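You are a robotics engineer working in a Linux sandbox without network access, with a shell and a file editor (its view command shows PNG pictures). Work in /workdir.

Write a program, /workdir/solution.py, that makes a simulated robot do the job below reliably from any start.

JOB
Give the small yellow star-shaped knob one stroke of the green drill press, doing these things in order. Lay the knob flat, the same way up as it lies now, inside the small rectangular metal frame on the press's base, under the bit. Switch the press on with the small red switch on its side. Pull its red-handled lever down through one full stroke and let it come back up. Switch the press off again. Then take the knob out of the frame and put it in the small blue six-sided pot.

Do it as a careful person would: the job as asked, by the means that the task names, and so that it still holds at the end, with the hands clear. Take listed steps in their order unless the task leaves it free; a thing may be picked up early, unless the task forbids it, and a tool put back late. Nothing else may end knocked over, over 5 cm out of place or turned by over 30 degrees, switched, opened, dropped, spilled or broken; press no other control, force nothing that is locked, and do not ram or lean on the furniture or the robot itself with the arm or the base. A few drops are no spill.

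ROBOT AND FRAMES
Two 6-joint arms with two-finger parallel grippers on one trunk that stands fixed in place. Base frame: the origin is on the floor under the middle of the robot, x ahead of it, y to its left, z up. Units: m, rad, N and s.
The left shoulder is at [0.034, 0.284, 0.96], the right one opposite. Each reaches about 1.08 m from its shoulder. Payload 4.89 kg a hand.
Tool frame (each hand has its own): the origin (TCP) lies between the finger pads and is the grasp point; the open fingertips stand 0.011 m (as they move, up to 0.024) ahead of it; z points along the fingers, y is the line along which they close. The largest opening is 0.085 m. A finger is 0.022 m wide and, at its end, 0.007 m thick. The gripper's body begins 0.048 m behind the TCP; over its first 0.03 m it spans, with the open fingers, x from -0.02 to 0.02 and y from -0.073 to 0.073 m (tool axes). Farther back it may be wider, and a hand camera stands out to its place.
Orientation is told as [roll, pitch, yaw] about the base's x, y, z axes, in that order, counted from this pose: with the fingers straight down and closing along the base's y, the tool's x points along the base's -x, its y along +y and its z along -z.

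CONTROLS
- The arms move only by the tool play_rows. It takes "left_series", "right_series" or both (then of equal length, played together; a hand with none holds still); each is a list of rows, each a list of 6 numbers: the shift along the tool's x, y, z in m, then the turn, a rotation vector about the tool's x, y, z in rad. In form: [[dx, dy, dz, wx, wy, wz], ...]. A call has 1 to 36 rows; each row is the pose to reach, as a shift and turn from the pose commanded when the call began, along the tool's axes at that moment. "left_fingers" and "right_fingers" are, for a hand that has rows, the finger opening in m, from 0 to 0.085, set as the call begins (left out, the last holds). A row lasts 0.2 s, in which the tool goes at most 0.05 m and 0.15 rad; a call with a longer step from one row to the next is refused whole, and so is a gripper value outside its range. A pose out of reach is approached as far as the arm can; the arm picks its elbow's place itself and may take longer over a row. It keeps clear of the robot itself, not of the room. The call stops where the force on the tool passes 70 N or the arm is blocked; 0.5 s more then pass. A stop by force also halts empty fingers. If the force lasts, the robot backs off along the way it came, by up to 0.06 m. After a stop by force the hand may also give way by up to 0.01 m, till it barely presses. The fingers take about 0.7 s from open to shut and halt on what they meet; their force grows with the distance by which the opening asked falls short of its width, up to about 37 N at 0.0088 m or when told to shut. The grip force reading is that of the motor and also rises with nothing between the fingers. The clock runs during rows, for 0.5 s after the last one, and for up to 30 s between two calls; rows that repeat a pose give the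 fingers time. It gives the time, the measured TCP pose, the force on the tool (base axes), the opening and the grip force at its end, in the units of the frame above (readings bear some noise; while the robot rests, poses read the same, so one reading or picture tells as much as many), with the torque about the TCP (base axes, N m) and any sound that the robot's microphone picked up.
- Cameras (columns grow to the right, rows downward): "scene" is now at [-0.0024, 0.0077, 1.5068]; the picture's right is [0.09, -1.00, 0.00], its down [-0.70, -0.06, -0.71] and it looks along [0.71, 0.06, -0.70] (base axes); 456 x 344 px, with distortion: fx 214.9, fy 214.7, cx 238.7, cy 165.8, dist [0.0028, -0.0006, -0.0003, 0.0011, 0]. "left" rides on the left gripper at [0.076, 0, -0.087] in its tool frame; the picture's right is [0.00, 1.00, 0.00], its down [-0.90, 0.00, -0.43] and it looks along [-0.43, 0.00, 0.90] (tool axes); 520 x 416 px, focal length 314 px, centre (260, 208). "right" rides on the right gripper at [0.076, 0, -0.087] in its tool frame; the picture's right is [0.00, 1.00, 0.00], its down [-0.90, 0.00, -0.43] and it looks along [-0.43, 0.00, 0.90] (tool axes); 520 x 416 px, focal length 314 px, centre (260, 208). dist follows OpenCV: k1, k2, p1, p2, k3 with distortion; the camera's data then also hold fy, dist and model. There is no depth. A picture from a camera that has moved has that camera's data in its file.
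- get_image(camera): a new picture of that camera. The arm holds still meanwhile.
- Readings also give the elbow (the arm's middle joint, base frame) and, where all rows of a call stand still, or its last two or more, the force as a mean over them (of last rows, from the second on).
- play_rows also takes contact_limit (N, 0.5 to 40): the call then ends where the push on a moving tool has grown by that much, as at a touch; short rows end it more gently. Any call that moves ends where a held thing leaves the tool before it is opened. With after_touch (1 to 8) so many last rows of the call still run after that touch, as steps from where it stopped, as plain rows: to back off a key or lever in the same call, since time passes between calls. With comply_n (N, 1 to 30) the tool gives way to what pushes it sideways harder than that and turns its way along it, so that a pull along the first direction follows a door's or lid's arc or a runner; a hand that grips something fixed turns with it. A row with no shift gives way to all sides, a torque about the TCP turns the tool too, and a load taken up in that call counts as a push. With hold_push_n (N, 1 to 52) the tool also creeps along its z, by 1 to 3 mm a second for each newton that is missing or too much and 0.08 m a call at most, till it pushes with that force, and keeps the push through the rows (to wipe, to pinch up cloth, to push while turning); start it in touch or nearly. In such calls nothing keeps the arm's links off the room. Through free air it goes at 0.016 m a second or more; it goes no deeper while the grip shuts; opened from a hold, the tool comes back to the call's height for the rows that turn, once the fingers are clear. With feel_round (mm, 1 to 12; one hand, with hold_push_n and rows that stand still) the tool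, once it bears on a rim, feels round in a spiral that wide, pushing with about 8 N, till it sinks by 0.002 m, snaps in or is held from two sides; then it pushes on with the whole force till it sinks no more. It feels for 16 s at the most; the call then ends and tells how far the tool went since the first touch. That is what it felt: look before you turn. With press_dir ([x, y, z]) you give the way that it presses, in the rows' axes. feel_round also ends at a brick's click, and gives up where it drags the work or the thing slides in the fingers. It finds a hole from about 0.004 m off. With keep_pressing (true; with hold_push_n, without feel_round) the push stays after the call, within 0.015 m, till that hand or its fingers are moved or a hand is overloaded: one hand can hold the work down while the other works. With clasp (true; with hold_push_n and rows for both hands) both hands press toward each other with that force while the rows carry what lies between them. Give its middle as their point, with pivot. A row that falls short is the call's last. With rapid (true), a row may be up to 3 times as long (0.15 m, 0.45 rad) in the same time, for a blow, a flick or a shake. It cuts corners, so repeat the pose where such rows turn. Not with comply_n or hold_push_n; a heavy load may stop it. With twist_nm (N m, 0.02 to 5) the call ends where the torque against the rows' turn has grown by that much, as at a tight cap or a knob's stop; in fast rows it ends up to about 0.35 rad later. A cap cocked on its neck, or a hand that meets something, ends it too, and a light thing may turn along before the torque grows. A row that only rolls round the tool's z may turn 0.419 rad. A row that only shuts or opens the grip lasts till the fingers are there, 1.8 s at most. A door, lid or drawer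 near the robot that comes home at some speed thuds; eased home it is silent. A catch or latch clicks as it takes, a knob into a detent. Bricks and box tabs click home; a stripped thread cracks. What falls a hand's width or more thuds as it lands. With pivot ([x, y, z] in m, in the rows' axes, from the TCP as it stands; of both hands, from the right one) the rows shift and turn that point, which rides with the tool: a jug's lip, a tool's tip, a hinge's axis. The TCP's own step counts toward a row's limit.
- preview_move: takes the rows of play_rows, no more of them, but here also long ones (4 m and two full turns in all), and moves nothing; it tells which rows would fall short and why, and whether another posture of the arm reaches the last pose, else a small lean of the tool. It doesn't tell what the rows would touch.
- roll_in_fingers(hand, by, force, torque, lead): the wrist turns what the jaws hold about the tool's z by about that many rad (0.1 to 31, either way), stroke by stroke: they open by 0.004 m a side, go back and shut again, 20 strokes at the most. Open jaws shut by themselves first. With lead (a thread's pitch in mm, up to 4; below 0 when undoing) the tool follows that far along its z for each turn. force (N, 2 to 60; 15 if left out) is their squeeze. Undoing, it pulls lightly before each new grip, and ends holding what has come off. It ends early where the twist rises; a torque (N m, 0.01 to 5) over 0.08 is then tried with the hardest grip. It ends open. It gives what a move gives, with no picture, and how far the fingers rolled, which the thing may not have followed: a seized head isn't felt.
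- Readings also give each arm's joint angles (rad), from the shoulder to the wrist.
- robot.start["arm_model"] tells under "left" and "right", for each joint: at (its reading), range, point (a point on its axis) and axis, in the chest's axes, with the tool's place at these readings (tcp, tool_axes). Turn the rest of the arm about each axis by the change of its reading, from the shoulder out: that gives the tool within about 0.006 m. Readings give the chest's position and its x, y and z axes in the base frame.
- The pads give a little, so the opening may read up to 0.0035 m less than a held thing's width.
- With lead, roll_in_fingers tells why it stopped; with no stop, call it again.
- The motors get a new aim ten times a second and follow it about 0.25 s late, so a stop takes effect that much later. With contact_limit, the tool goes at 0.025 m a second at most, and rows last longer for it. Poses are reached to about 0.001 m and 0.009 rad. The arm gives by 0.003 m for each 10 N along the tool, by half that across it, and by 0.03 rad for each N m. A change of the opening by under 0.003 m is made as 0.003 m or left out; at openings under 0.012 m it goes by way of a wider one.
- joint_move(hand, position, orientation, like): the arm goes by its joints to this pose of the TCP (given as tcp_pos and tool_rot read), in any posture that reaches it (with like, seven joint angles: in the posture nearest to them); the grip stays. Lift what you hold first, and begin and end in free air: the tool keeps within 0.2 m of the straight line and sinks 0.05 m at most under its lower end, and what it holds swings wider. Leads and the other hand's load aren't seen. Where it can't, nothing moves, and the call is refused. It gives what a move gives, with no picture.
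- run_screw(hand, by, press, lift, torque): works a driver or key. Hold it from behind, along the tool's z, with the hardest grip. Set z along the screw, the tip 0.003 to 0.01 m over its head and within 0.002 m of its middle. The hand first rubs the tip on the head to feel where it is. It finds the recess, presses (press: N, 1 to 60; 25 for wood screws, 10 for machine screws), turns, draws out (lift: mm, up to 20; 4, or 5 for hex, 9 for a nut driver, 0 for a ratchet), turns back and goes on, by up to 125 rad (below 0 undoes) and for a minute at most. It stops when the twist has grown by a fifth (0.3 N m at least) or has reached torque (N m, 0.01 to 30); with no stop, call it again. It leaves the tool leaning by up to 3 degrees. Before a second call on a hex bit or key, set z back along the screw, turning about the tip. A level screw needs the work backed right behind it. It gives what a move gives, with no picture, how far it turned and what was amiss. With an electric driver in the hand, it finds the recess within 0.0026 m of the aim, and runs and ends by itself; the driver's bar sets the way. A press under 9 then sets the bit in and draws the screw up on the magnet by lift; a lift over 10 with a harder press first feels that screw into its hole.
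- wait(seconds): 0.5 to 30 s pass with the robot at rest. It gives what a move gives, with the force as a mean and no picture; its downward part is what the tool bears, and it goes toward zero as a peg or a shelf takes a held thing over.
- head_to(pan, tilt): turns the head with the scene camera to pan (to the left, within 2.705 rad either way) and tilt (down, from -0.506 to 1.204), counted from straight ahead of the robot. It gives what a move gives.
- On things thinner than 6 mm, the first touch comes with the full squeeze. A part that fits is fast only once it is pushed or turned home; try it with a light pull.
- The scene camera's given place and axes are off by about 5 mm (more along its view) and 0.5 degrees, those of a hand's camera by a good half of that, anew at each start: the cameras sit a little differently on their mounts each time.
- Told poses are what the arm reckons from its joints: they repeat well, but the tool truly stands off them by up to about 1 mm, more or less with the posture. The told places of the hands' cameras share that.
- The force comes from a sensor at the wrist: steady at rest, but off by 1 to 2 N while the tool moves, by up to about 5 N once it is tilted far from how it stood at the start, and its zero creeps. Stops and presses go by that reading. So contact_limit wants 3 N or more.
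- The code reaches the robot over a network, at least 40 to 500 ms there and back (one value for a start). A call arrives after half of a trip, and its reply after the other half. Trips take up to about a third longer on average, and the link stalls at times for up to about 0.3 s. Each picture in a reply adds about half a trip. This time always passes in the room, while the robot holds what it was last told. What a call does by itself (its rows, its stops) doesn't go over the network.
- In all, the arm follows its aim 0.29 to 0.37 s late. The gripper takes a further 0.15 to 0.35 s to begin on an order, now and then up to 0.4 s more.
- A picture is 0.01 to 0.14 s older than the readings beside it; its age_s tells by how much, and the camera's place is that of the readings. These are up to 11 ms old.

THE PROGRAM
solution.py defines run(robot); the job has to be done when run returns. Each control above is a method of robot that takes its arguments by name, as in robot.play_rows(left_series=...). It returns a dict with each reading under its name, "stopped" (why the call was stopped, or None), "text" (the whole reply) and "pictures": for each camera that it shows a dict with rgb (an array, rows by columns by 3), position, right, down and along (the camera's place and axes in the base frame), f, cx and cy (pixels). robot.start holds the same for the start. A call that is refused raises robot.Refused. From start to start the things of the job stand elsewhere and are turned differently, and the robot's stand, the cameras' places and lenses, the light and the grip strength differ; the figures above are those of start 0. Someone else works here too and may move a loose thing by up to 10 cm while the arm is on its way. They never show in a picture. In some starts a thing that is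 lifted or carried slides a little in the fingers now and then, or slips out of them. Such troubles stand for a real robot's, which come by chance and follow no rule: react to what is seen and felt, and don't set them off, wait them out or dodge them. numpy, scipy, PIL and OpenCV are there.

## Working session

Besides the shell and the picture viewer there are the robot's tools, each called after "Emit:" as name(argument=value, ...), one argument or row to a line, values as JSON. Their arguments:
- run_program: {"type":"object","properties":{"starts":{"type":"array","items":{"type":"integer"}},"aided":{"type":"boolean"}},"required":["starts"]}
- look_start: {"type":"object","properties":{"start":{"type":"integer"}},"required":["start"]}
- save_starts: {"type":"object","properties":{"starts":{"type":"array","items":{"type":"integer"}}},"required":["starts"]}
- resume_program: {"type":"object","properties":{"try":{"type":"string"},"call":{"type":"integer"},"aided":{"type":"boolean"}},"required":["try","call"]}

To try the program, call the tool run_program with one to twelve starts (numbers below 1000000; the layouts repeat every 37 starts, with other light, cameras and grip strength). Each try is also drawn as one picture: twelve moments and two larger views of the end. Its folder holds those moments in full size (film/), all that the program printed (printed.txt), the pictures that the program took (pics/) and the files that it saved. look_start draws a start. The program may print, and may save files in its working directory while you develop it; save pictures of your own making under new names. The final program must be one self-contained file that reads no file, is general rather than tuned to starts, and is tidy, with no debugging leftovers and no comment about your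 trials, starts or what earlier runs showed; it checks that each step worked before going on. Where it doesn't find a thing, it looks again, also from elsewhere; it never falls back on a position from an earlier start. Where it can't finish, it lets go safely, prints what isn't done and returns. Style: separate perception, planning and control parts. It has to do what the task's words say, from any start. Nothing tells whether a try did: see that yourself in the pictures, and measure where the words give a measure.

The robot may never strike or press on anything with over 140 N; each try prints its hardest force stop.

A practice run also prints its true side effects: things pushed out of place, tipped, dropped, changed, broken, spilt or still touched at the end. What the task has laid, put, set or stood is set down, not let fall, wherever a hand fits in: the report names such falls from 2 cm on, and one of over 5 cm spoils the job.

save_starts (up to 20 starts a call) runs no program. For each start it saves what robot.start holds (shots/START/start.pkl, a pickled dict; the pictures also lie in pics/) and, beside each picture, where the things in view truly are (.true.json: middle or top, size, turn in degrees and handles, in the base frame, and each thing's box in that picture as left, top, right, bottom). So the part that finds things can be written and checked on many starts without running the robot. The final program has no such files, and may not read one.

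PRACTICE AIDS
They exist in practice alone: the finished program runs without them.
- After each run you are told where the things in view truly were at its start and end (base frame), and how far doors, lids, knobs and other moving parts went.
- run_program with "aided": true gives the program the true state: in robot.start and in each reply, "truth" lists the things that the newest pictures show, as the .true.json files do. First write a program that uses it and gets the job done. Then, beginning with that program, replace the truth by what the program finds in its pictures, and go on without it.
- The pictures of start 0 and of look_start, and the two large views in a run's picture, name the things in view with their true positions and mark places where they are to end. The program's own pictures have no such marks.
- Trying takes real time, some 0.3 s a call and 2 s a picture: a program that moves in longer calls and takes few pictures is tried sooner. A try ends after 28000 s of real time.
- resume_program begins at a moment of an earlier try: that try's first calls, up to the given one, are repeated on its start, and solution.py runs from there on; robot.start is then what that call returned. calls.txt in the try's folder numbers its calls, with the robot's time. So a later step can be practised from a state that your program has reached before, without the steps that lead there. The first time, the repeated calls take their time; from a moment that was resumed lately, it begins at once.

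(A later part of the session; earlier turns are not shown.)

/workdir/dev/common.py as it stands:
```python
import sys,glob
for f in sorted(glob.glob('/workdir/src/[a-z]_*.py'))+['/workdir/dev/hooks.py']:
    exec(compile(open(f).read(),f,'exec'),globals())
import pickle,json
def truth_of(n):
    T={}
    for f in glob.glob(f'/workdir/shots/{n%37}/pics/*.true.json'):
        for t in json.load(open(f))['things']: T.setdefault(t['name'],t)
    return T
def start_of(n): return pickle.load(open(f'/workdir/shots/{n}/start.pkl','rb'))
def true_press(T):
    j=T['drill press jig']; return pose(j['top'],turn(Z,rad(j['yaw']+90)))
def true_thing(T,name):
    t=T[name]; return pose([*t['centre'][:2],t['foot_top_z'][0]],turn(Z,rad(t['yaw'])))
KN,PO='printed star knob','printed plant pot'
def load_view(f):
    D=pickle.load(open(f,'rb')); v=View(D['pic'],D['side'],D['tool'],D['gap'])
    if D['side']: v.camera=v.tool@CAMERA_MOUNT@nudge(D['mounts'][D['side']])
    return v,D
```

```bash
cd /workdir; cat src/h_job.py; cat dev/hooks.py; cat dev/build.py
```

```text
# =============================================================================
# The job
# =============================================================================

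ATTEMPTS = 6
SWITCH_TOLERANCE = 0.003
SEARCH_PLACES = [(-0.08, -0.17), (0.1, -0.18), (-0.11, 0.0), (-0.08, 0.16), (0.1, 0.15), (-0.12, -0.33)]


def find_press(robot):
    """The press's rough pose and the scene view that shows it."""
    view = View(robot.start["pictures"]["scene"])
    for pan, tilt in ((0.0, 0.75), (-0.6, 0.75), (0.6, 0.75), (0.0, 1.0), (None, None)):
        press = PressFinder(view).search()
        if press is not None:
            return press, view
        if pan is not None:
            robot.head_to(pan=pan, tilt=tilt)
            view = View(robot.get_image(camera="scene")["pictures"]["scene"])
    raise Unfinished("the drill press wasn't found")


class Job:
    """The steps of the job. Each one looks, acts and checks, and is tried again after a setback."""

    def __init__(self, robot):
        press, view = find_press(robot)
        self.rig = Rig(robot, press)
        self.places = self.rig.workspace.places
        self.leads = {thing: [seen.pose for seen in find_standing(view, thing, press)] for thing in (Knob, Pot)}
        self.places.update({thing: leads[0] for thing, leads in self.leads.items() if leads})
        self.switch = None
        self.running = False
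        self.flaws = []

    def do(self, step):
        """Run a step, with empty hands, till it finds its own result as it should be."""
        for _ in range(ATTEMPTS):
            try:
                self.empty_hands()
                if step():
                    return
            except Setback as setback:
                print(f"Setback: {setback}.")
        raise Unfinished("it didn't work in several attempts")

    def empty_hands(self):
        for arm in self.rig.arms.values():
            if arm.held is not None:
                self.set_down(arm)
            if arm.lost_at is not None:
                self.places[Knob], arm.lost_at = self.beneath(arm.lost_at), None

    # ---- Finding the loose things -------------------------------------------

    def beneath(self, knob):
        """Where the knob would lie if it fell straight from a pose."""
        return level_pose(*knob[:2, 3], support_under(self.rig.press, knob[:3, 3]), heading(knob))

    def search_places(self, thing):
        """Where to look for a thing: where it last was, where the head's camera sees it, then all over."""
        if thing in self.places:
            yield self.places[thing]
        yield from self.leads.pop(thing, [])[1:]
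        for arm in self.rig.arms.values():
            self.rig.park(arm)
        yield from (seen.pose for seen in find_standing(self.rig.scene(), thing, self.rig.press))
        yield from (self.rig.press @ pose((x, y, -PLATE_THICKNESS)) for x, y in SEARCH_PLACES)

    def measure(self, thing, arm, place, looks):
        """Look for a thing round a place, from more sides if it is seen poorly. Gives its pose or None."""
        for index, look in enumerate(looks):
            view = self.rig.look_at(arm, to_outer(place, thing.MIDDLE * Z), look)
            sightings = find_standing(self.rig.survey.anchored(view), thing, self.rig.press) if view else []
            debug_seen(self, thing, sightings)
            if sightings and sightings[0].agreement > GOOD_AGREEMENT:
                self.places[thing] = sightings[0].pose
                if apart(sightings[0].pose, place) < 0.03:
                    return sightings[0].pose
            if sightings:
                place = sightings[0].pose
            elif index > 0:
                break
        return None

    def locate(self, thing, arm):
        """A thing's pose, measured from close above it."""
        self.rig.calibrate(arm)
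        for place in self.search_places(thing):
            found = self.measure(thing, arm, place, CLOSE_LOOKS[thing])
            if found is not None:
                return found
        raise Unfinished(f"the {thing.NAME} wasn't found standing on the bench")

    def handy_arm(self, plans_for):
        """The arm with the best plans, one whose camera is calibrated by preference, and those plans."""
        return self.rig.choose(plans_for, lambda side: (side not in self.rig.surveyed) + 0.2 * (side == "left"))

    # ---- Handling the knob --------------------------------------------------

    def take(self, arm, plans, knob):
        """Grip the knob by its hub and lift it."""
        hover, hop, grip = self.rig.travel(arm, plans, pick_gap(self.rig.press, knob))
        if not still_there(self.rig.picture(arm), Knob, self.rig.press, knob):
            raise Setback("the knob isn't where it was")
        with arm.leaving_by(hop, hover):
            arm.go(hop, grip, pace=SLOW, contact_limit=5)
            if np.linalg.norm(offset(arm.pose, grip)[:3]) < 0.005:
                arm.set_fingers(0.0)
            if abs(arm.gap - HUB_GAP) > 0.003:
                arm.set_fingers(pick_gap(self.rig.press, knob))
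                raise Setback("the fingers didn't get hold of the knob's hub")
            arm.held = inverse(arm.pose) @ shifted(knob, (arm.pose[:3, 3] - grip[:3, 3]) * Z)
            del self.places[Knob]

    def carry(self, arm, plans_for):
        """Carry the knob to the start of a plan, and plan anew if it has slid in the fingers on the way."""
        for _ in range(3):
            way = self.rig.travel(arm, plans_for(self.rig.planners[arm.side], arm.held))
            held = knob_in_hand(self.rig.picture(arm), self.rig.press, arm.held)
            debug_held(self, arm)
            if held is arm.held:
                return way
            arm.held = held
        raise Setback("the knob doesn't keep still in the fingers")

    def release(self, arm, gap):
        self.places[Knob] = self.beneath(arm.pose @ arm.held)
        arm.set_fingers(gap)

    def set_down(self, arm):
        """Lay the held knob on an open part of the bench."""
        hover, hop, _ = self.carry(arm, set_downs)
        with arm.leaving_by(hop, hover):
            arm.go(hop, pace=SLOW, contact_limit=6)
            arm.touch(-(HOP_HEIGHT + 0.005) * Z)
            self.release(arm, WIDE_GAP)

    def move_to_open_bench(self, knob):
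        arm, plans = self.handy_arm(lambda planner: picks(planner, knob, rad([0, 15, 30, 42])))
        if arm.side in self.rig.surveyed:
            self.take(arm, plans, knob)
            self.set_down(arm)
        else:
            self.rig.calibrate(arm)

    def land(self, arm, landing):
        """Lower the held knob onto the plate between the frame's walls."""
        for aside in (0, 0.0015, -0.0015, 0.003, -0.003):
            above = shifted(landing, aside * self.rig.press[:3, 1] + (FRAME_WALL + 0.002) * Z)
            arm.go(above, pace=SLOW, contact_limit=6)
            arm.touch(-(FRAME_WALL + 0.006) * Z)
            debug("landed", aside, arm.pose[:3, 3] - landing[:3, 3])
            if arm.pose[2, 3] - landing[2, 3] < FRAME_WALL / 2:
                return
            arm.shift(0.003 * Z)
        raise Setback("the knob didn't go into the frame")

    def seat(self, arm):
        """Lay the held knob in the frame and slide it up to the front wall."""
        hover, hop, seat, landing = self.carry(arm, seatings)
        ahead = self.rig.press[:3, 0]
        with arm.leaving_by(hop, hover):
            arm.go(hop, pace=SLOW, contact_limit=6)
            self.land(arm, landing)
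            arm.shift(0.0007 * Z)
            arm.touch(((seat[:3, 3] - arm.aim[:3, 3]) @ ahead - 0.005) * ahead)
            debug("at wall", to_inner(self.rig.press, arm.pose[:3, 3]) - to_inner(self.rig.press, seat[:3, 3]))
            arm.shift(-0.0005 * Z)
            self.release(arm, NARROW_GAP)

    def is_seated(self, arm):
        """Whether the knob is seen flat in the frame, with its hub clear of the bit."""
        knob = self.measure(Knob, arm, self.places[Knob], SEAT_LOOKS)
        if knob is None:
            return False
        x, y, _ = to_inner(self.rig.press, knob[:3, 3])
        return -0.0145 < x < -0.0098 and abs(y) < 0.004

    # ---- The steps ----------------------------------------------------------

    def lay_knob_in_frame(self):
        guess = self.places.get(Knob, self.rig.press)
        arm, _ = self.handy_arm(lambda planner: picks_for_frame(planner, guess) or picks(planner, guess, rad([0, 30])))
        knob = self.locate(Knob, arm)
        arm, plans = self.handy_arm(lambda planner: picks_for_frame(planner, knob))
        in_the_open = self.rig.press @ pose((*OPEN_BENCH, -PLATE_THICKNESS))
        _, easy_plans = self.handy_arm(lambda planner: picks_for_frame(planner, in_the_open))
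        debug("pick", arm.side, cheapest(plans).cost, cheapest(easy_plans).cost)
        if not plans or plans[0].cost > cheapest(easy_plans).cost + 2.5:
            self.move_to_open_bench(knob)
        elif arm.side not in self.rig.surveyed:
            self.rig.calibrate(arm)
        else:
            self.take(arm, plans, knob)
            self.seat(arm)
            return self.is_seated(arm)
        return False

    def switch_on(self):
        return self.slide_switch(SWITCH_TRAVEL)

    def switch_off(self):
        return self.slide_switch(0.0)

    def slide_switch(self, goal):
        """Straddle the slider and push it to one end of its travel."""
        arm, plans = self.rig.choose(switch_ways) if self.switch is None else self.switch[:2]
        way = self.rig.travel(arm, plans, SWITCH_GAP)
        reading = self.switch_reading(arm)
        self.switch = self.switch or (arm, [Plan(0.0, way)], reading)
        off_reading = self.switch[2]
        if abs(reading - off_reading - goal) > SWITCH_TOLERANCE:
            forward = -self.rig.press[:3, 0]
            travel = np.clip(reading - off_reading, 0, SWITCH_TRAVEL)
            before, after = (shifted(way[1], (place - SWITCH_TRAVEL / 2) * forward) for place in (travel, goal))
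            push = np.sign(goal - travel) * forward
            if arm.go(backed(before, 0.02), before, pace=SLOW, contact_limit=8):
                self.running = True
                arm.go(shifted(after, 0.002 * push), pace=CAREFUL)
                debug("switch sliding", arm.force @ push, arm.gap)
                arm.touch(0.014 * push, 6, (0.0015, 0.02))
                debug("switch end", (arm.pose[:3, 3] - after[:3, 3]) @ push, arm.force @ push, arm.gap)
                arm.go(after, pace=SLOW)
            arm.go(backed(arm.aim, 0.02), way[0])
            reading = self.switch_reading(arm)
        done = abs(reading - off_reading - goal) <= SWITCH_TOLERANCE
        self.running = goal > 0 or not done
        return done

    def switch_reading(self, arm):
        reading = switch_travel(self.rig.picture(arm), self.rig.press)
        debug("switch", reading)
        if reading is None:
            raise Setback("the switch isn't seen")
        return reading

    def pull_lever(self):
        """Cage the handle, pull till the stroke ends and go back up with it."""
        arm, plans = self.rig.choose(lever_ways)
        path = self.rig.travel(arm, plans, LEVER_GAP)
        if not handle_seen(self.rig.picture(arm), self.rig.press, 0.0):
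            raise Setback("the lever's handle isn't seen")
        if not arm.go(path[1], pace=SLOW, contact_limit=8):
            arm.go(path[0])
            raise Setback("the fingers didn't go round the handle")
        if arm.follow(path.between(0.0, FREE_STROKE), STEADY):
            arm.follow(path.between(FREE_STROKE, path.ANGLES[-1]), CAREFUL, contact_limit=14)
        reached = path.angle_of(arm.pose)
        debug("lever", np.degrees(reached), arm.force, arm.gap)
        if not handle_seen(self.rig.picture(arm), self.rig.press, min(reached, LEVER_STROKE)):
            arm.go(backed(arm.aim, 0.04))
            raise Setback("the handle got away from the fingers")
        debug_truth()
        arm.follow(path.between(reached, 0.0), STEADY)
        arm.go(path[0])
        if reached < LEVER_STROKE - rad(3):
            self.flaws.append("the stroke ended early, against something solid")
        if not handle_seen(self.rig.picture(arm), self.rig.press, 0.0):
            raise Unfinished("the lever didn't come back up")
        return True

    def put_knob_in_pot(self):
        knob, pot = (self.places.get(thing, self.rig.press) for thing in (Knob, Pot))
        arm, _ = self.handy_arm(lambda planner: picks_for_pot(planner, knob, pot))
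        if self.is_potted(arm):
            return True
        knob = self.locate(Knob, arm)
        self.take(arm, picks_for_pot(self.rig.planners[arm.side], knob, self.places[Pot]), knob)
        hover, end = self.hover_over_pot(arm)
        with arm.leaving_by(hover):
            arm.go(end, pace=CAREFUL, contact_limit=3.5)
            debug("in pot", arm.pose[:3, 3] - end[:3, 3])
            debug_look(self, arm)
            if arm.pose[2, 3] - end[2, 3] > 0.012:
                raise Setback("the knob didn't go down into the pot")
            arm.shift(0.002 * Z)
            self.release(arm, POT_GAP)
        return self.is_potted(arm)

    def hover_over_pot(self, arm):
        """Carry the knob over the pot, and follow the pot if it has been moved meanwhile."""
        for _ in range(3):
            way = self.carry(arm, lambda planner, held: pottings(planner, arm.joints, self.places[Pot], held))
            if still_there(self.rig.latest, Pot, self.rig.press, self.places[Pot]):
                return way
            arm.shift(0.04 * Z)
            self.locate(Pot, arm)
        raise Setback("the pot isn't seen under the knob")

    def is_potted(self, arm):
        pot = self.locate(Pot, arm)
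        return knob_in_pot(self.rig.latest, pot)

    def stand_clear(self):
        for arm in self.rig.arms.values():
            self.rig.park(arm)
        return True

    def give_up(self):
        """Leave things safe: the knob set down, the press off and the hands clear, as far as that can be done."""
        for step in (self.switch_off, self.stand_clear) if self.running else (self.stand_clear,):
            with contextlib.suppress(Setback, Unfinished):
                self.do(step)


def run(robot):
    debug_start(robot)
    try:
        job = Job(robot)
    except Unfinished as trouble:
        print(f"Nothing is done, because {trouble}.")
        return
    steps = [("lay the knob in the frame", job.lay_knob_in_frame), ("switch the press on", job.switch_on),
             ("pull the lever", job.pull_lever), ("switch the press off", job.switch_off),
             ("put the knob in the pot", job.put_knob_in_pot), ("move the hands clear", job.stand_clear)]
    for index, (name, step) in enumerate(steps):
        try:
            debug("STEP", name)
            job.do(step)
        except Unfinished as trouble:
            job.give_up()
            print(f"Stopped, because {trouble}. Not done: " + "; ".join(name for name, _ in steps[index:]) + ".")
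            return
    print("Not done in full: " + "; ".join(job.flaws) + "." if job.flaws else "The job is done.")


# ---- development hooks ----
import pickle as _pickle, time as _time
np.set_printoptions(precision=4, suppress=True, linewidth=200)
_D = {"truth": {}, "n": 0, "t": 0.0}
_LOG = None
_KN, _PO = "printed star knob", "printed plant pot"


def debug(*a):
    print("[%5.1f v%d]" % (_D["t"], _D["n"]), *[np.round(x, 4) if isinstance(x, (float, np.floating)) else x for x in a], flush=True, file=_LOG)


def _absorb(reply):
    for t in reply.get("truth") or []:
        _D["truth"][t["name"]] = t


def debug_start(robot):
    global _LOG, print
    _LOG = open("log.txt", "w")
    plain = print

    def print(*a, **k):
        plain(*a, **k)
        if "file" not in k:
            plain("PRINT", *a, file=_LOG, flush=True)
    _absorb(robot.start)
    _D["real"] = _time.time()
    init = View.__init__

    def keep(self, picture, side=None, tool=None, gap=None):
        init(self, picture, side, tool, gap)
        _D["n"] += 1
        _D["last"] = dict(pic=picture, side=side, tool=tool, gap=gap, truth=dict(_D["truth"]))
        if "rig" in _D:
            _D["last"].update(press=_D["rig"].press, mounts=_D["rig"].survey.mounts, held=_D["rig"].arms[side].held if side else None,
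                              places={k.NAME: v for k, v in _D["rig"].workspace.places.items()})
        _pickle.dump(_D["last"], open("v%02d_%s.pkl" % (_D["n"], side), "wb"))
        _D["v"] = _D["n"]
    View.__init__ = keep
    rig_init = Rig.__init__

    class Spy:
        def __init__(self, robot):
            self._r = robot

        def __getattr__(self, name):
            return getattr(self._r, name)

        def get_image(self, **k):
            r = self._r.get_image(**k)
            _absorb(r)
            return r

    def rig_keep(self, robot, press):
        rig_init(self, Spy(robot), press)
        _D["rig"] = self
    Rig.__init__ = rig_keep


def debug_aim(arm, last):
    e = offset(last, arm.pose)
    if not arm.stopped and (np.linalg.norm(e[:3]) > 0.004 or np.linalg.norm(e[3:]) > 0.015):
        debug("   aim", arm.side, np.round(1000 * e, 1))


def debug_reply(arm, reply):
    _D["t"] = reply.get("time", 0.0)
    extra = [l[:150] for l in reply.get("text", "").split("\n")
             if not l.startswith(("left", "right", "chest", "head", "time", "truth", "stopped")) and l.strip()]
    if _D["t"] and ((arm.stopped and "as much as was asked" not in arm.stopped) or extra):
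        debug("   reply", arm.side, (arm.stopped or "").replace("the force on the tool changed by as much as was asked; the commanded pose now", "touch#").split("#")[0][:130], extra, "gap %.4f" % arm.gap)


def _true_press():
    j = _D["truth"].get("drill press jig")
    return None if j is None else pose(j["top"], turn(Z, rad(j["yaw"] + 90)))


def _true(thing):
    t = _D["truth"].get(_KN if thing is Knob else _PO)
    return None if t is None else (pose([*t["centre"][:2], t["foot_top_z"][0]], turn(Z, rad(t["yaw"] + (0 if thing is Knob else 30)))), t["tilt"])


def debug_survey(rig, arm):
    P = _true_press()
    debug("survey", len(rig.survey.views), "mount", np.round(1000 * rig.survey.mounts[arm.side], 1),
          "press", rig.press[:3, 3], round(np.degrees(heading(rig.press)), 2), "" if P is None else np.round(1000 * offset(P, rig.press)[[0, 1, 2, 5]], 1))


def debug_seen(job, thing, sightings):
    P = job.rig.press
    for s in sightings[:2]:
        out = ["seen", thing.NAME, "%.2f" % s.agreement, np.round(1000 * to_inner(P, s.pose[:3, 3]), 1), round(np.degrees(wrap(heading(s.pose) - heading(P), thing.PERIOD)), 1)]
        t = _true(thing)
        if t is not None:
            out += ["err", np.round(1000 * (s.pose[:3, 3] - t[0][:3, 3]) @ P[:3, :3], 1), round(np.degrees(wrap(heading(s.pose) - heading(t[0]), thing.PERIOD)), 1), "tilt", t[1]]
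        debug(*out)
    if not sightings:
        debug("seen no", thing.NAME)


def debug_held(job, arm):
    t = _true(Knob)
    if t is not None:
        k = arm.pose @ arm.held
        debug("held err", np.round(1000 * (k[:3, 3] - t[0][:3, 3]) @ job.rig.press[:3, :3], 1), round(np.degrees(wrap(heading(k) - heading(t[0]), Knob.PERIOD)), 1), "tilt", t[1], "gap", arm.gap)


def debug_look(job, arm):
    if _D["truth"]:
        job.rig.picture(arm)
        debug("truth", *[(_D["truth"][k]["centre"], _D["truth"][k]["tilt"]) for k in (_KN, _PO) if k in _D["truth"]])


def debug_fail(rig, arm, plans, hand):
    pl = rig.planners[arm.side]
    debug("FAIL", arm.side, len(plans), arm.joints, pl.kinematics.joints_for(arm.pose[None], 1.0)[0], pl.clearance(arm.joints[None], hand).T)
    for p in plans:
        q = pl.kinematics.joints_for(p.poses[0][None])
        debug("     ", p.cost, q[0], pl.clearance(q, hand).T)


def debug_truth():
    if _D["truth"]:
        debug("truth", [(k[12:], t["now"]) for k, t in _D["truth"].items() if "now" in t and k.startswith("drill")])


"""build.py [final]: concatenates src into solution.py; the final build drops the development hooks."""
import glob,sys,re
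text=''.join(open(f).read() for f in sorted(glob.glob('/workdir/src/[a-z]_*.py')))
if sys.argv[1:]==['final']:
    text=''.join(l for l in text.splitlines(True) if not re.match(r'\s*debug\w*\(',l))
    assert 'debug' not in text
else: text+=open('/workdir/dev/hooks.py').read()
text=re.sub(r'\n{4,}','\n\n\n',text)
compile(text,'solution.py','exec')
open('/workdir/solution.py','w').write(text); print(text.count('\n'),'lines')
```

```bash
cd /workdir; cat runs/014_start124/log.txt | cut -c1-200 | head -60; cat dev/t_hand.py dev/show.py; for d in runs/014*; do echo $d; grep "in hand" $d/log.txt; done
```

```text
[  0.0 v1] STEP lay the knob in the frame
[ 10.8 v2] survey 1 mount [ 0.   0.  -0.2 -4.3 -0.7 -0.5] press [0.6093 0.0771 0.76  ] 44.98 
[ 14.7 v3] survey 2 mount [-3.8 -0.1 -1.7 -0.9 -2.8  1.3] press [0.6117 0.0729 0.76  ] 44.65 
[ 18.5 v4] survey 3 mount [-3.8 -0.7 -0.6 -2.9 -2.7  0.8] press [0.6118 0.073  0.76  ] 44.69 
[ 22.6 v5] survey 4 mount [-3.7 -0.9 -0.5 -3.1 -2.7  1.1] press [0.6116 0.073  0.76  ] 44.69 
[ 25.2 v6] seen knob 0.96 [  30.8 -215.3  -19.7] 2.7
[ 25.2 v6] pick right 0.0 0.0
[ 29.5 v7] still there knob 0.9797 0.0006 1.0
[ 40.7 v8] in hand 0.8026 [-0.0012 -0.     -0.0021  0.0023 -0.147  -0.017 ]
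[ 40.7 v8] FAIL right 0 [ 0.443  0.654  2.063  3.417  1.347 -0.255] [ 0.4435  0.6537  2.063   3.4166  1.3471 -0.2553] [[0.0208 0.06  ]]
PRINT Setback: there is no free way for the right arm.
[ 43.8 v9] in hand 0.807 [0.0022 0.0003 0.0009 0.0023 0.1212 0.0039]
[ 45.7 v10] in hand 0.8087 [-0.      0.0006  0.0002  0.0076  0.0103  0.0038]
[ 59.4 v11] seen knob 0.92 [ -30.8 -159.4  -19.7] -0.3
[ 59.4 v11] pick right 0.0 0.0
[ 63.0 v12] still there knob 0.9737 0.0003 1.0
[ 73.6 v13] in hand 0.8495 [-0.0016 -0.0006 -0.0024 -0.0009 -0.1856  0.014 ]
[ 73.6 v13] FAIL right 0 [ 0.445  0.656  2.061  3.424  1.349 -0.255] [ 0.4448  0.6563  2.0619  3.4233  1.3505 -0.2547] [[0.0211 0.06  ]]
PRINT Setback: there is no free way for the right arm.
[ 76.8 v14] in hand 0.7986 [ 0.0024 -0.0003  0.0013 -0.0033  0.1477 -0.0019]
[ 78.7 v15] in hand 0.7137 [ 0.0004 -0.0014 -0.0001 -0.0073  0.0412 -0.0099]
[ 92.6 v16] seen knob 0.92 [ -29.2 -160.6  -19.7] -0.7
[ 92.6 v16] pick right 0.0 0.0
[ 96.2 v17] still there knob 0.9752 0.0003 1.0
[107.0 v18] in hand 0.8273 [-0.0016  0.     -0.0021  0.0006 -0.1342 -0.0037]
[107.0 v18] FAIL right 0 [ 0.443  0.656  2.061  3.421  1.346 -0.253] [ 0.4421  0.6566  2.0617  3.4218  1.3449 -0.2548] [[0.0214 0.06  ]]
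PRINT Setback: there is no free way for the right arm.
[110.2 v19] in hand 0.8207 [ 0.0023  0.0005  0.0004  0.0026  0.1123 -0.0009]
[123.4 v20] seen knob 0.94 [ -27.9 -159.3  -19.7] 0.9
[123.4 v20] pick right 0.0 0.0
[127.0 v21] still there knob 0.9805 0.0 1.0
[137.5 v22] in hand 0.7493 [-0.0003 -0.0004 -0.0004 -0.0031 -0.0161 -0.0123]
[145.2 v22] landed 0 [0.0002 0.0005 0.    ]
[149.0 v22] at wall [ 0.0013 -0.      0.0008]
[157.5 v23] seen knob 0.93 [-11.   -1.1   0.6] 1.6
[157.5 v23] STEP switch the press on
[172.4 v24] switch -0.0014
[178.3 v24] switch sliding -7.2223 0.0192
[180.8 v24] switch end 0.0051 -3.9666 0.0184
[182.2 v24]    aim left [ 0.3 -1.6 -0.  16.6  1.6  1. ]
[184.3 v24]    aim left [-0.  -0.3 -0.  16.6  1.6  1. ]
[184.3 v25] switch 0.0132
[184.3 v25] STEP pull the lever
[216.9 v26]    reply right stopped in row 32 (right hand): touch ['heard: thud, thud'] gap 0.0360
[216.9 v26] lever 78.0 [-2.9 -2.8  9.2] 0.036
[224.2 v28] STEP switch the press off
[230.0 v28]    aim right [-1.8  1.   6.4 -9.   0.  -3.4]
[239.1 v28]    aim left [ 0.5 -5.9  2.2 -1.4  1.6  6.3]
[240.6 v29] switch 0.013
[246.5 v29] switch sliding -9.3215 0.0192
[249.1 v29] switch end 0.0062 -5.3755 0.0176
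[253.5 v30] switch -0.0016
[253.5 v30] STEP put the knob in the pot
[271.6 v30]    aim right [ 1.2 -2.4 -8.6  1.7  6.   0.2]
[272.5 v30]    aim right [ 1.6 -1.7 -8.5  1.7  6.9  2. ]
[274.1 v31] seen pot 0.97 [ 90.3 102.7 -19.9] -23.0
[274.1 v31] warm 45 0 3.6304 11.1996
[279.7 v32] seen knob 0.78 [-10.6  -0.4   1.1] 1.6
[282.0 v33] still there knob 0.7547 0.0006 0.9973
[296.9 v34] in hand 0.8515 [ 0.0001 -0.0002 -0.0002  0.0021  0.0147 -0.0337]
from common import *
import vis
def draw(v,K,col=(255,0,255)):
    im=np.ascontiguousarray((255*(v.rgb/255)**0.6).astype(np.uint8)[...,::-1]); k=4
    c=v.project(to_outer(K,0.01*Z)); x0,y0=int(c[0]-70),int(c[1]-60)
    im=cv2.resize(im[y0:y0+120,x0:x0+140],None,fx=k,fy=k,interpolation=cv2.INTER_CUBIC)
    def pl(P,col): cv2.polylines(im,[np.int32(16*((v.project(P,K)+0.5-(x0,y0))*k-0.5))],True,col,1,cv2.LINE_AA,4)
    pl(Knob.rim(),col); pl(Knob.rim()+Knob.STAR_HEIGHT*Z,col); a=np.arange(24)*np.pi/12; pl(np.c_[0.008*np.cos(a),0.008*np.sin(a),0*a+0.024],col)
    for _,_,m in v.blobs('yellow',200):
        for p in outline(v,Knob,D['press'],m): cv2.circle(im,tuple(np.int32((p+0.5-(x0,y0))*k)),1,(0,255,0))
    return im
ims=[]
for f in sys.argv[1:]:
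    v,D=load_view(glob.glob('/workdir/runs/%s_*.pkl'%f)[0]); held=D['held']; knob=v.tool@held
    print(f,'rel tilt',np.degrees(np.arccos(-held[2,2])),'tool tilt',np.degrees(np.arccos(-v.tool[2,2])),D['truth'].get(KN))
    h=knob_in_hand(v,D['press'],held); K=v.tool@h
    print('  fit rel tilt',np.degrees(np.arctan2(h[0,2],-h[2,2])),'tilt',np.degrees(np.arccos(K[2,2])),'centre',to_outer(K,0.012*Z))
    ims+=[draw(v,knob),draw(v,K)]
vis.sheet(ims,2)
"""show.py run v1 v2 ...: sheet of saved views"""
import sys,glob,pickle,cv2,numpy as np
from vis import sheet
ims=[];run=None
for a in sys.argv[1:]:
    if '_' in a: run=a; continue
    f=glob.glob(f'/workdir/runs/{run}/v{int(a):02d}_*.pkl')[0]
    im=np.ascontiguousarray(pickle.load(open(f,'rb'))['pic']['rgb'][...,::-1]); im=cv2.resize(im,(520,416))
    cv2.putText(im,f'{run} {a}',(5,15),0,0.5,(255,255,0)); ims.append(im)
sheet(ims,min(3,len(ims)))
runs/014_start118
[ 43.6 v8] in hand 0.7464 [ 0.      0.0003 -0.0008 -0.0006  0.0476 -0.033 ]
[207.7 v20] in hand 0.7407 [-0.001  -0.0005 -0.001  -0.0018  0.0121 -0.0271]
runs/014_start119
[ 39.5 v8] in hand 0.6956 [ 0.0027  0.0003  0.0004 -0.0073  0.4076  0.0115]
[ 42.7 v9] in hand 0.6839 [-0.004   0.0004 -0.0022  0.0089 -0.3331 -0.0358]
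[ 44.5 v10] in hand 0.5977 [-0.0021  0.0027  0.0015  0.0082 -0.1447 -0.0587]
[ 47.7 v11] in hand 0.3485 [-0.0024  0.0076  0.0056  0.0074 -0.2468 -0.1663]
[ 75.3 v14] in hand 0.6626 [ 0.0025  0.0008  0.002  -0.0055  0.3694 -0.0583]
[ 78.8 v15] in hand 0.7897 [-0.0022 -0.0002 -0.0025 -0.0008 -0.2846  0.04  ]
[ 80.4 v16] in hand 0.7569 [-0.0003 -0.0007  0.0001 -0.0054 -0.0283  0.0043]
[107.2 v19] in hand 0.7023 [ 0.003   0.001   0.0018 -0.0065  0.2989  0.0204]
[111.8 v20] in hand 0.7046 [-0.0025  0.0004 -0.0033  0.0035 -0.2657 -0.0374]
[116.0 v21] in hand 0.5285 [0.0022 0.0008 0.0012 0.0032 0.0705 0.0078]
[254.2 v33] in hand 0.8389 [ 0.0004 -0.0007 -0.0003 -0.0011  0.0161  0.0018]
runs/014_start120
[ 45.9 v8] in hand 0.7644 [-0.0002  0.0001 -0.0008  0.0005  0.0526 -0.0164]
[206.7 v20] in hand 0.6531 [ 0.0003 -0.001   0.     -0.0027  0.0183  0.0152]
runs/014_start121
[ 41.6 v8] in hand 0.7594 [ 0.0005  0.0005 -0.0011  0.0021  0.0652 -0.0188]
[192.4 v20] in hand 0.8317 [ 0.0005 -0.0003 -0.0002  0.0009  0.0344 -0.0396]
runs/014_start122
[ 38.4 v8] in hand 0.7766 [-0.0008  0.0004 -0.0007  0.0013  0.0113  0.0132]
[190.3 v20] in hand 0.805 [-0.0008  0.0008 -0.001   0.0033  0.0122  0.0543]
runs/014_start124
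[ 40.7 v8] in hand 0.8026 [-0.0012 -0.     -0.0021  0.0023 -0.147  -0.017 ]
[ 43.8 v9] in hand 0.807 [0.0022 0.0003 0.0009 0.0023 0.1212 0.0039]
[ 45.7 v10] in hand 0.8087 [-0.      0.0006  0.0002  0.0076  0.0103  0.0038]
[ 73.6 v13] in hand 0.8495 [-0.0016 -0.0006 -0.0024 -0.0009 -0.1856  0.014 ]
[ 76.8 v14] in hand 0.7986 [ 0.0024 -0.0003  0.0013 -0.0033  0.1477 -0.0019]
[ 78.7 v15] in hand 0.7137 [ 0.0004 -0.0014 -0.0001 -0.0073  0.0412 -0.0099]
[107.0 v18] in hand 0.8273 [-0.0016  0.     -0.0021  0.0006 -0.1342 -0.0037]
[110.2 v19] in hand 0.8207 [ 0.0023  0.0005  0.0004  0.0026  0.1123 -0.0009]
[137.5 v22] in hand 0.7493 [-0.0003 -0.0004 -0.0004 -0.0031 -0.0161 -0.0123]
[296.9 v34] in hand 0.8515 [ 0.0001 -0.0002 -0.0002  0.0021  0.0147 -0.0337]
runs/014_start125
[ 42.5 v8] in hand 0.7659 [-0.0005  0.0002 -0.0007 -0.0013  0.0193 -0.0351]
[187.0 v20] in hand 0.8245 [-0.0006 -0.0004 -0.0006 -0.0014  0.0131 -0.012 ]
runs/014_start127
[ 47.7 v8] in hand 0.9341 [ 0.0001  0.0001  0.0005  0.0013 -0.0115 -0.0196]
[ 76.5 v11] in hand 0.7428 [ 0.0001 -0.0009  0.0002 -0.0041  0.0098 -0.0046]
[221.4 v23] in hand 0.9238 [ 0.0005  0.0009  0.0002 -0.0027  0.0049  0.0886]
runs/014_start131
[ 40.4 v8] in hand 0.7075 [-0.0013 -0.0004 -0.0011 -0.0021 -0.0782  0.0042]
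[184.0 v20] in hand 0.9044 [-0.0008 -0.0006 -0.001  -0.0008  0.0147  0.0089]
runs/014_start133
[ 39.9 v8] in hand 0.8269 [ 0.0003 -0.0005  0.0002 -0.0003  0.0155 -0.0111]
[190.4 v20] in hand 0.8342 [ 0.0004 -0.0003 -0.0003  0.0008  0.024   0.0567]
```

```bash
cd /workdir/dev; cat common.py vis.py; python t_hand.py 014_start119/v08 014_start119/v09 014_start119/v14 014_start119/v19
```

```text
import sys,glob
for f in sorted(glob.glob('/workdir/src/[a-z]_*.py'))+['/workdir/dev/hooks.py']:
    exec(compile(open(f).read(),f,'exec'),globals())
import pickle,json
def truth_of(n):
    T={}
    for f in glob.glob(f'/workdir/shots/{n%37}/pics/*.true.json'):
        for t in json.load(open(f))['things']: T.setdefault(t['name'],t)
    return T
def start_of(n): return pickle.load(open(f'/workdir/shots/{n}/start.pkl','rb'))
def true_press(T):
    j=T['drill press jig']; return pose(j['top'],turn(Z,rad(j['yaw']+90)))
def true_thing(T,name):
    t=T[name]; return pose([*t['centre'][:2],t['foot_top_z'][0]],turn(Z,rad(t['yaw'])))
KN,PO='printed star knob','printed plant pot'
def load_view(f):
    D=pickle.load(open(f,'rb')); v=View(D['pic'],D['side'],D['tool'],D['gap'])
    if D['side']: v.camera=v.tool@CAMERA_MOUNT@nudge(D['mounts'][D['side']])
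    return v,D
import json,cv2,numpy as np
from lib0 import *
class Pic:
    def __init__(s,f,frame=None):
        s.im=cv2.imread(f); d=json.load(open(f.replace('.png','.json'))); s.d=d
        s.p=np.array(d['position']); R=np.array([d['right'],d['down'],d['along']]).T
        u,_,v=np.linalg.svd(R); s.R=u@v
        s.f,s.cx,s.cy=d['f'],d['cx'],d['cy']
        if frame is not None:
            o,yaw=frame; A=rz(yaw); s.p=A.T@(s.p-np.array(o)); s.R=A.T@s.R
    def proj(s,X):
        c=(np.atleast_2d(X)-s.p)@s.R; return np.c_[s.f*c[:,0]/c[:,2]+s.cx,s.f*c[:,1]/c[:,2]+s.cy]
    def ray(s,u,v): return unit(s.R@[(u-s.cx)/s.f,(v-s.cy)/s.f,1])
    def onz(s,u,v,z): d=s.ray(u,v); return s.p+d*(z-s.p[2])/d[2]
    def ony(s,u,v,y): d=s.ray(u,v); return s.p+d*(y-s.p[1])/d[1]
    def crop(s,c,half,out=600,lines=(),gain=1.0,grid=True):
        u,v=s.proj(c)[0] if len(c)==3 else c
        u0,v0=int(u-half),int(v-half); k=out/(2*half)
        M=np.array([[k,0,-k*u0],[0,k,-k*v0]],float)
        im=cv2.warpAffine(s.im,M,(out,out),flags=cv2.INTER_CUBIC); im=np.clip(im*gain,0,255).astype(np.uint8)
        for L in lines:
            q=(s.proj(L)-.5-[u0,v0])*k
            cv2.polylines(im,[np.int32(q*16)],False,(255,0,255),1,cv2.LINE_AA,4)
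        if grid:
          st=10 if half<=60 else 20 if half<130 else 50
          for a in range((u0//st+1)*st,u0+2*half,st): x=int((a-u0)*k); cv2.line(im,(x,0),(x,8),(0,255,255)); cv2.putText(im,str(a),(x-10,20),0,0.35,(0,255,255))
          for a in range((v0//st+1)*st,v0+2*half,st): x=int((a-v0)*k); cv2.line(im,(0,x),(8,x),(0,255,255)); cv2.putText(im,str(a),(9,x+4),0,0.35,(0,255,255))
        return im
def tri(obs):
    A=np.zeros((3,3));b=np.zeros(3)
    for p,u,v in obs:
        d=p.ray(u,v);M=np.eye(3)-np.outer(d,d);A+=M;b+=M@p.p
    return np.linalg.solve(A,b)
def box(lo,hi):
    x0,y0,z0=lo;x1,y1,z1=hi
    L=[np.array([[x0,y0,z],[x1,y0,z],[x1,y1,z],[x0,y1,z],[x0,y0,z]]) for z in (z0,z1)]
    return L+[np.array([[x,y,z0],[x,y,z1]]) for x in(x0,x1) for y in (y0,y1)]
def circ(c,r,n=48,ax=(0,0,1)):
    ax=unit(ax);a=unit(np.cross(ax,[1,0.1,0.01]));b=np.cross(ax,a);t=np.linspace(0,2*np.pi,n)[:,None]
    return np.array(c)+r*(np.cos(t)*a+np.sin(t)*b)
def cyl(a,b,r):
    a=np.array(a,float);b=np.array(b,float);return [circ(a,r,ax=b-a),circ(b,r,ax=b-a)]
def sheet(ims,cols,f='/workdir/dev/m.png'):
    ims=list(ims)
    while len(ims)%cols: ims.append(ims[0]*0)
    cv2.imwrite(f,np.vstack([np.hstack(ims[i:i+cols]) for i in range(0,len(ims),cols)]))
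class PP(Pic):
    def __init__(s,f,frame=None):
        s.D=pickle.load(open(f,'rb')) if isinstance(f,str) else f; d=s.D['pic']; s.im=np.ascontiguousarray(d['rgb'][...,::-1]); s.d=d
        s.p=np.array(d['position']); R=np.array([d['right'],d['down'],d['along']]).T
        u,_,v=np.linalg.svd(R); s.R=u@v
        s.f,s.cx,s.cy=d['f'],d['cx'],d['cy']
        if frame is not None:
            s.p=frame[:3,:3].T@(s.p-frame[:3,3]); s.R=frame[:3,:3].T@s.R
def rect(p,o,ex,ey,xr,yr,res=0.0003,gamma=0.6,lines=(),st=0.02):
    xs=np.arange(xr[0],xr[1],res);ys=np.arange(yr[1],yr[0],-res)
    Xg=np.array(o)+xs[None,:,None]*np.array(ex)+ys[:,None,None]*np.array(ey)
    uv=(p.proj(Xg.reshape(-1,3))-0.5).reshape(len(ys),len(xs),2).astype(np.float32)
    im=cv2.remap(p.im,uv[...,0],uv[...,1],cv2.INTER_CUBIC); im=(255*(im/255.)**gamma).astype(np.uint8)
    for a in np.arange(np.ceil(xr[0]/st)*st,xr[1],st):
        x=int((a-xr[0])/res); im[::6,x]=(0,255,255); cv2.putText(im,'%d'%round(a*1000),(x-8,12),0,.35,(0,255,255))
    for a in np.arange(np.ceil(yr[0]/st)*st,yr[1]-1e-6,st):
        y=min(int((yr[1]-a)/res),len(ys)-1); im[y,::6]=(0,255,255); cv2.putText(im,'%d'%round(a*1000),(0,y),0,.35,(0,255,255))
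    for c in lines: cv2.circle(im,(int((c[0]-xr[0])/res),int((yr[1]-c[1])/res)),int(c[2]/res),(255,0,255))
    return im
014_start119/v08 rel tilt 41.768760140187204 tool tilt 41.82796774566404 None
[  0.0 v0] in hand 0.6956 [ 0.0027  0.0003  0.0004 -0.0073  0.4076  0.0115]
  fit rel tilt -65.1175917657383 tilt 23.290738128186014 centre [ 0.4786 -0.0221  0.798 ]
014_start119/v09 rel tilt 65.11949277426385 tool tilt 50.142443068184434 None
[  0.0 v0] in hand 0.6839 [-0.004   0.0004 -0.0022  0.0089 -0.3331 -0.0358]
  fit rel tilt -46.080688149391726 tilt 3.4718463348279713 centre [ 0.4918 -0.1853  0.8007]
014_start119/v14 rel tilt 41.71137036286762 tool tilt 41.71135962640206 None
[  0.0 v0] in hand 0.6626 [ 0.0025  0.0008  0.002  -0.0055  0.3694 -0.0583]
  fit rel tilt -62.877354785258255 tilt 21.167280978111677 centre [ 0.4795 -0.0205  0.7986]
014_start119/v19 rel tilt 41.883350598893585 tool tilt 41.88334261353562 None
[  0.0 v0] in hand 0.7023 [ 0.003   0.001   0.0018 -0.0065  0.2989  0.0204]
  fit rel tilt -59.00712447589851 tilt 17.128417721409217 centre [ 0.4806 -0.0204  0.7995]
```

View /workdir/dev/m.png

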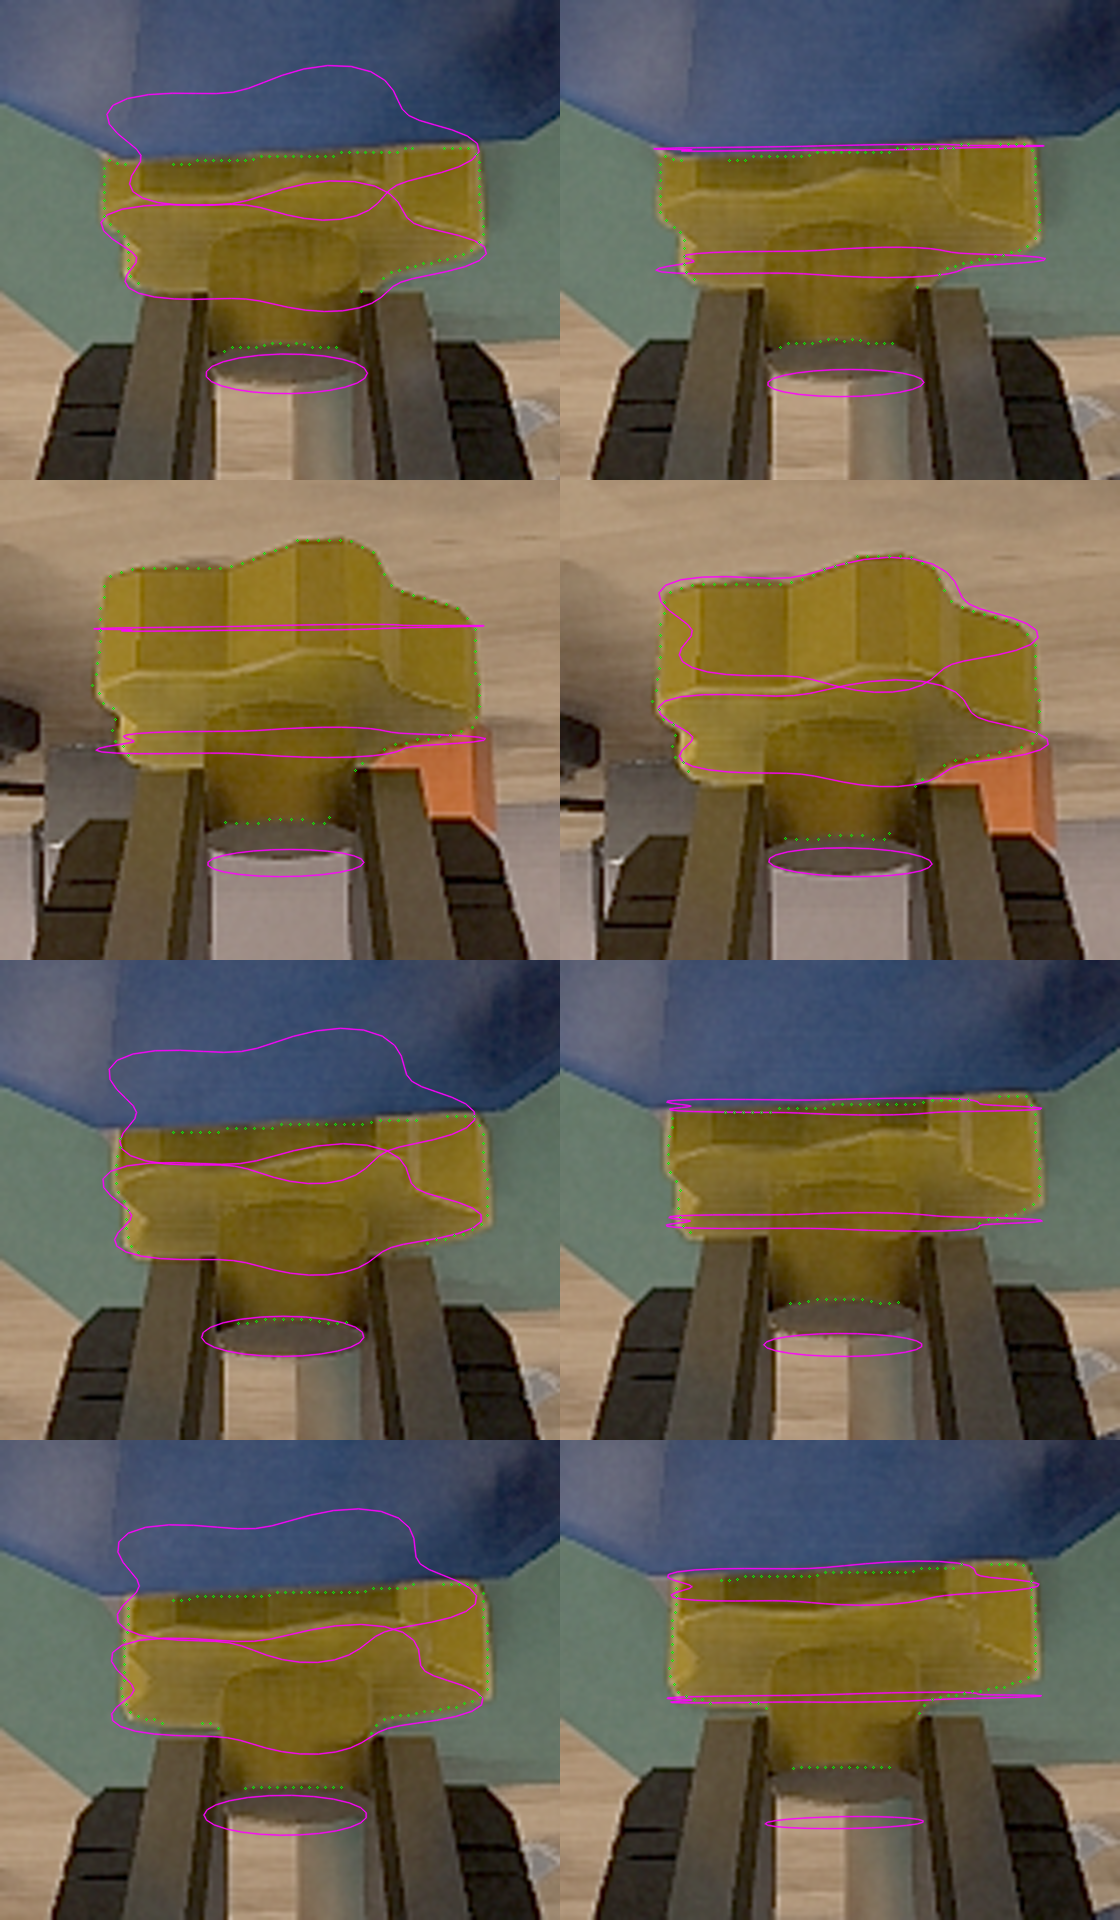

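```bash
cd /workdir/dev; python t_hand.py 014_start124/v08 014_start124/v09 014_start124/v13 014_start124/v22
```

```text
014_start124/v08 rel tilt 41.768747699069536 tool tilt 41.76875156985632 None
[  0.0 v0] in hand 0.8026 [-0.0012 -0.     -0.0021  0.0023 -0.147  -0.017 ]
  fit rel tilt -33.34831493061594 tilt 8.41738350915562 centre [0.5709 0.0331 0.7947]
014_start124/v09 rel tilt 33.348000551399046 tool tilt 33.2890224196317 None
[  0.0 v0] in hand 0.807 [0.0022 0.0003 0.0009 0.0023 0.1212 0.0039]
  fit rel tilt -40.29080129908135 tilt 6.978354791294975 centre [ 0.6928 -0.071   0.7974]
014_start124/v13 rel tilt 41.998099539219204 tool tilt 41.99809275447172 None
[  0.0 v0] in hand 0.8495 [-0.0016 -0.0006 -0.0024 -0.0009 -0.1856  0.014 ]
  fit rel tilt -31.36770655873348 tilt 10.62589437405008 centre [0.5713 0.0327 0.7945]
014_start124/v22 rel tilt 41.82604877568525 tool tilt 41.88334261353562 None
[  0.0 v0] in hand 0.7493 [-0.0003 -0.0004 -0.0004 -0.0031 -0.0161 -0.0123]
  fit rel tilt -41.825977687884226 tilt 0.057294069722418316 centre [0.5716 0.0339 0.7969]
```

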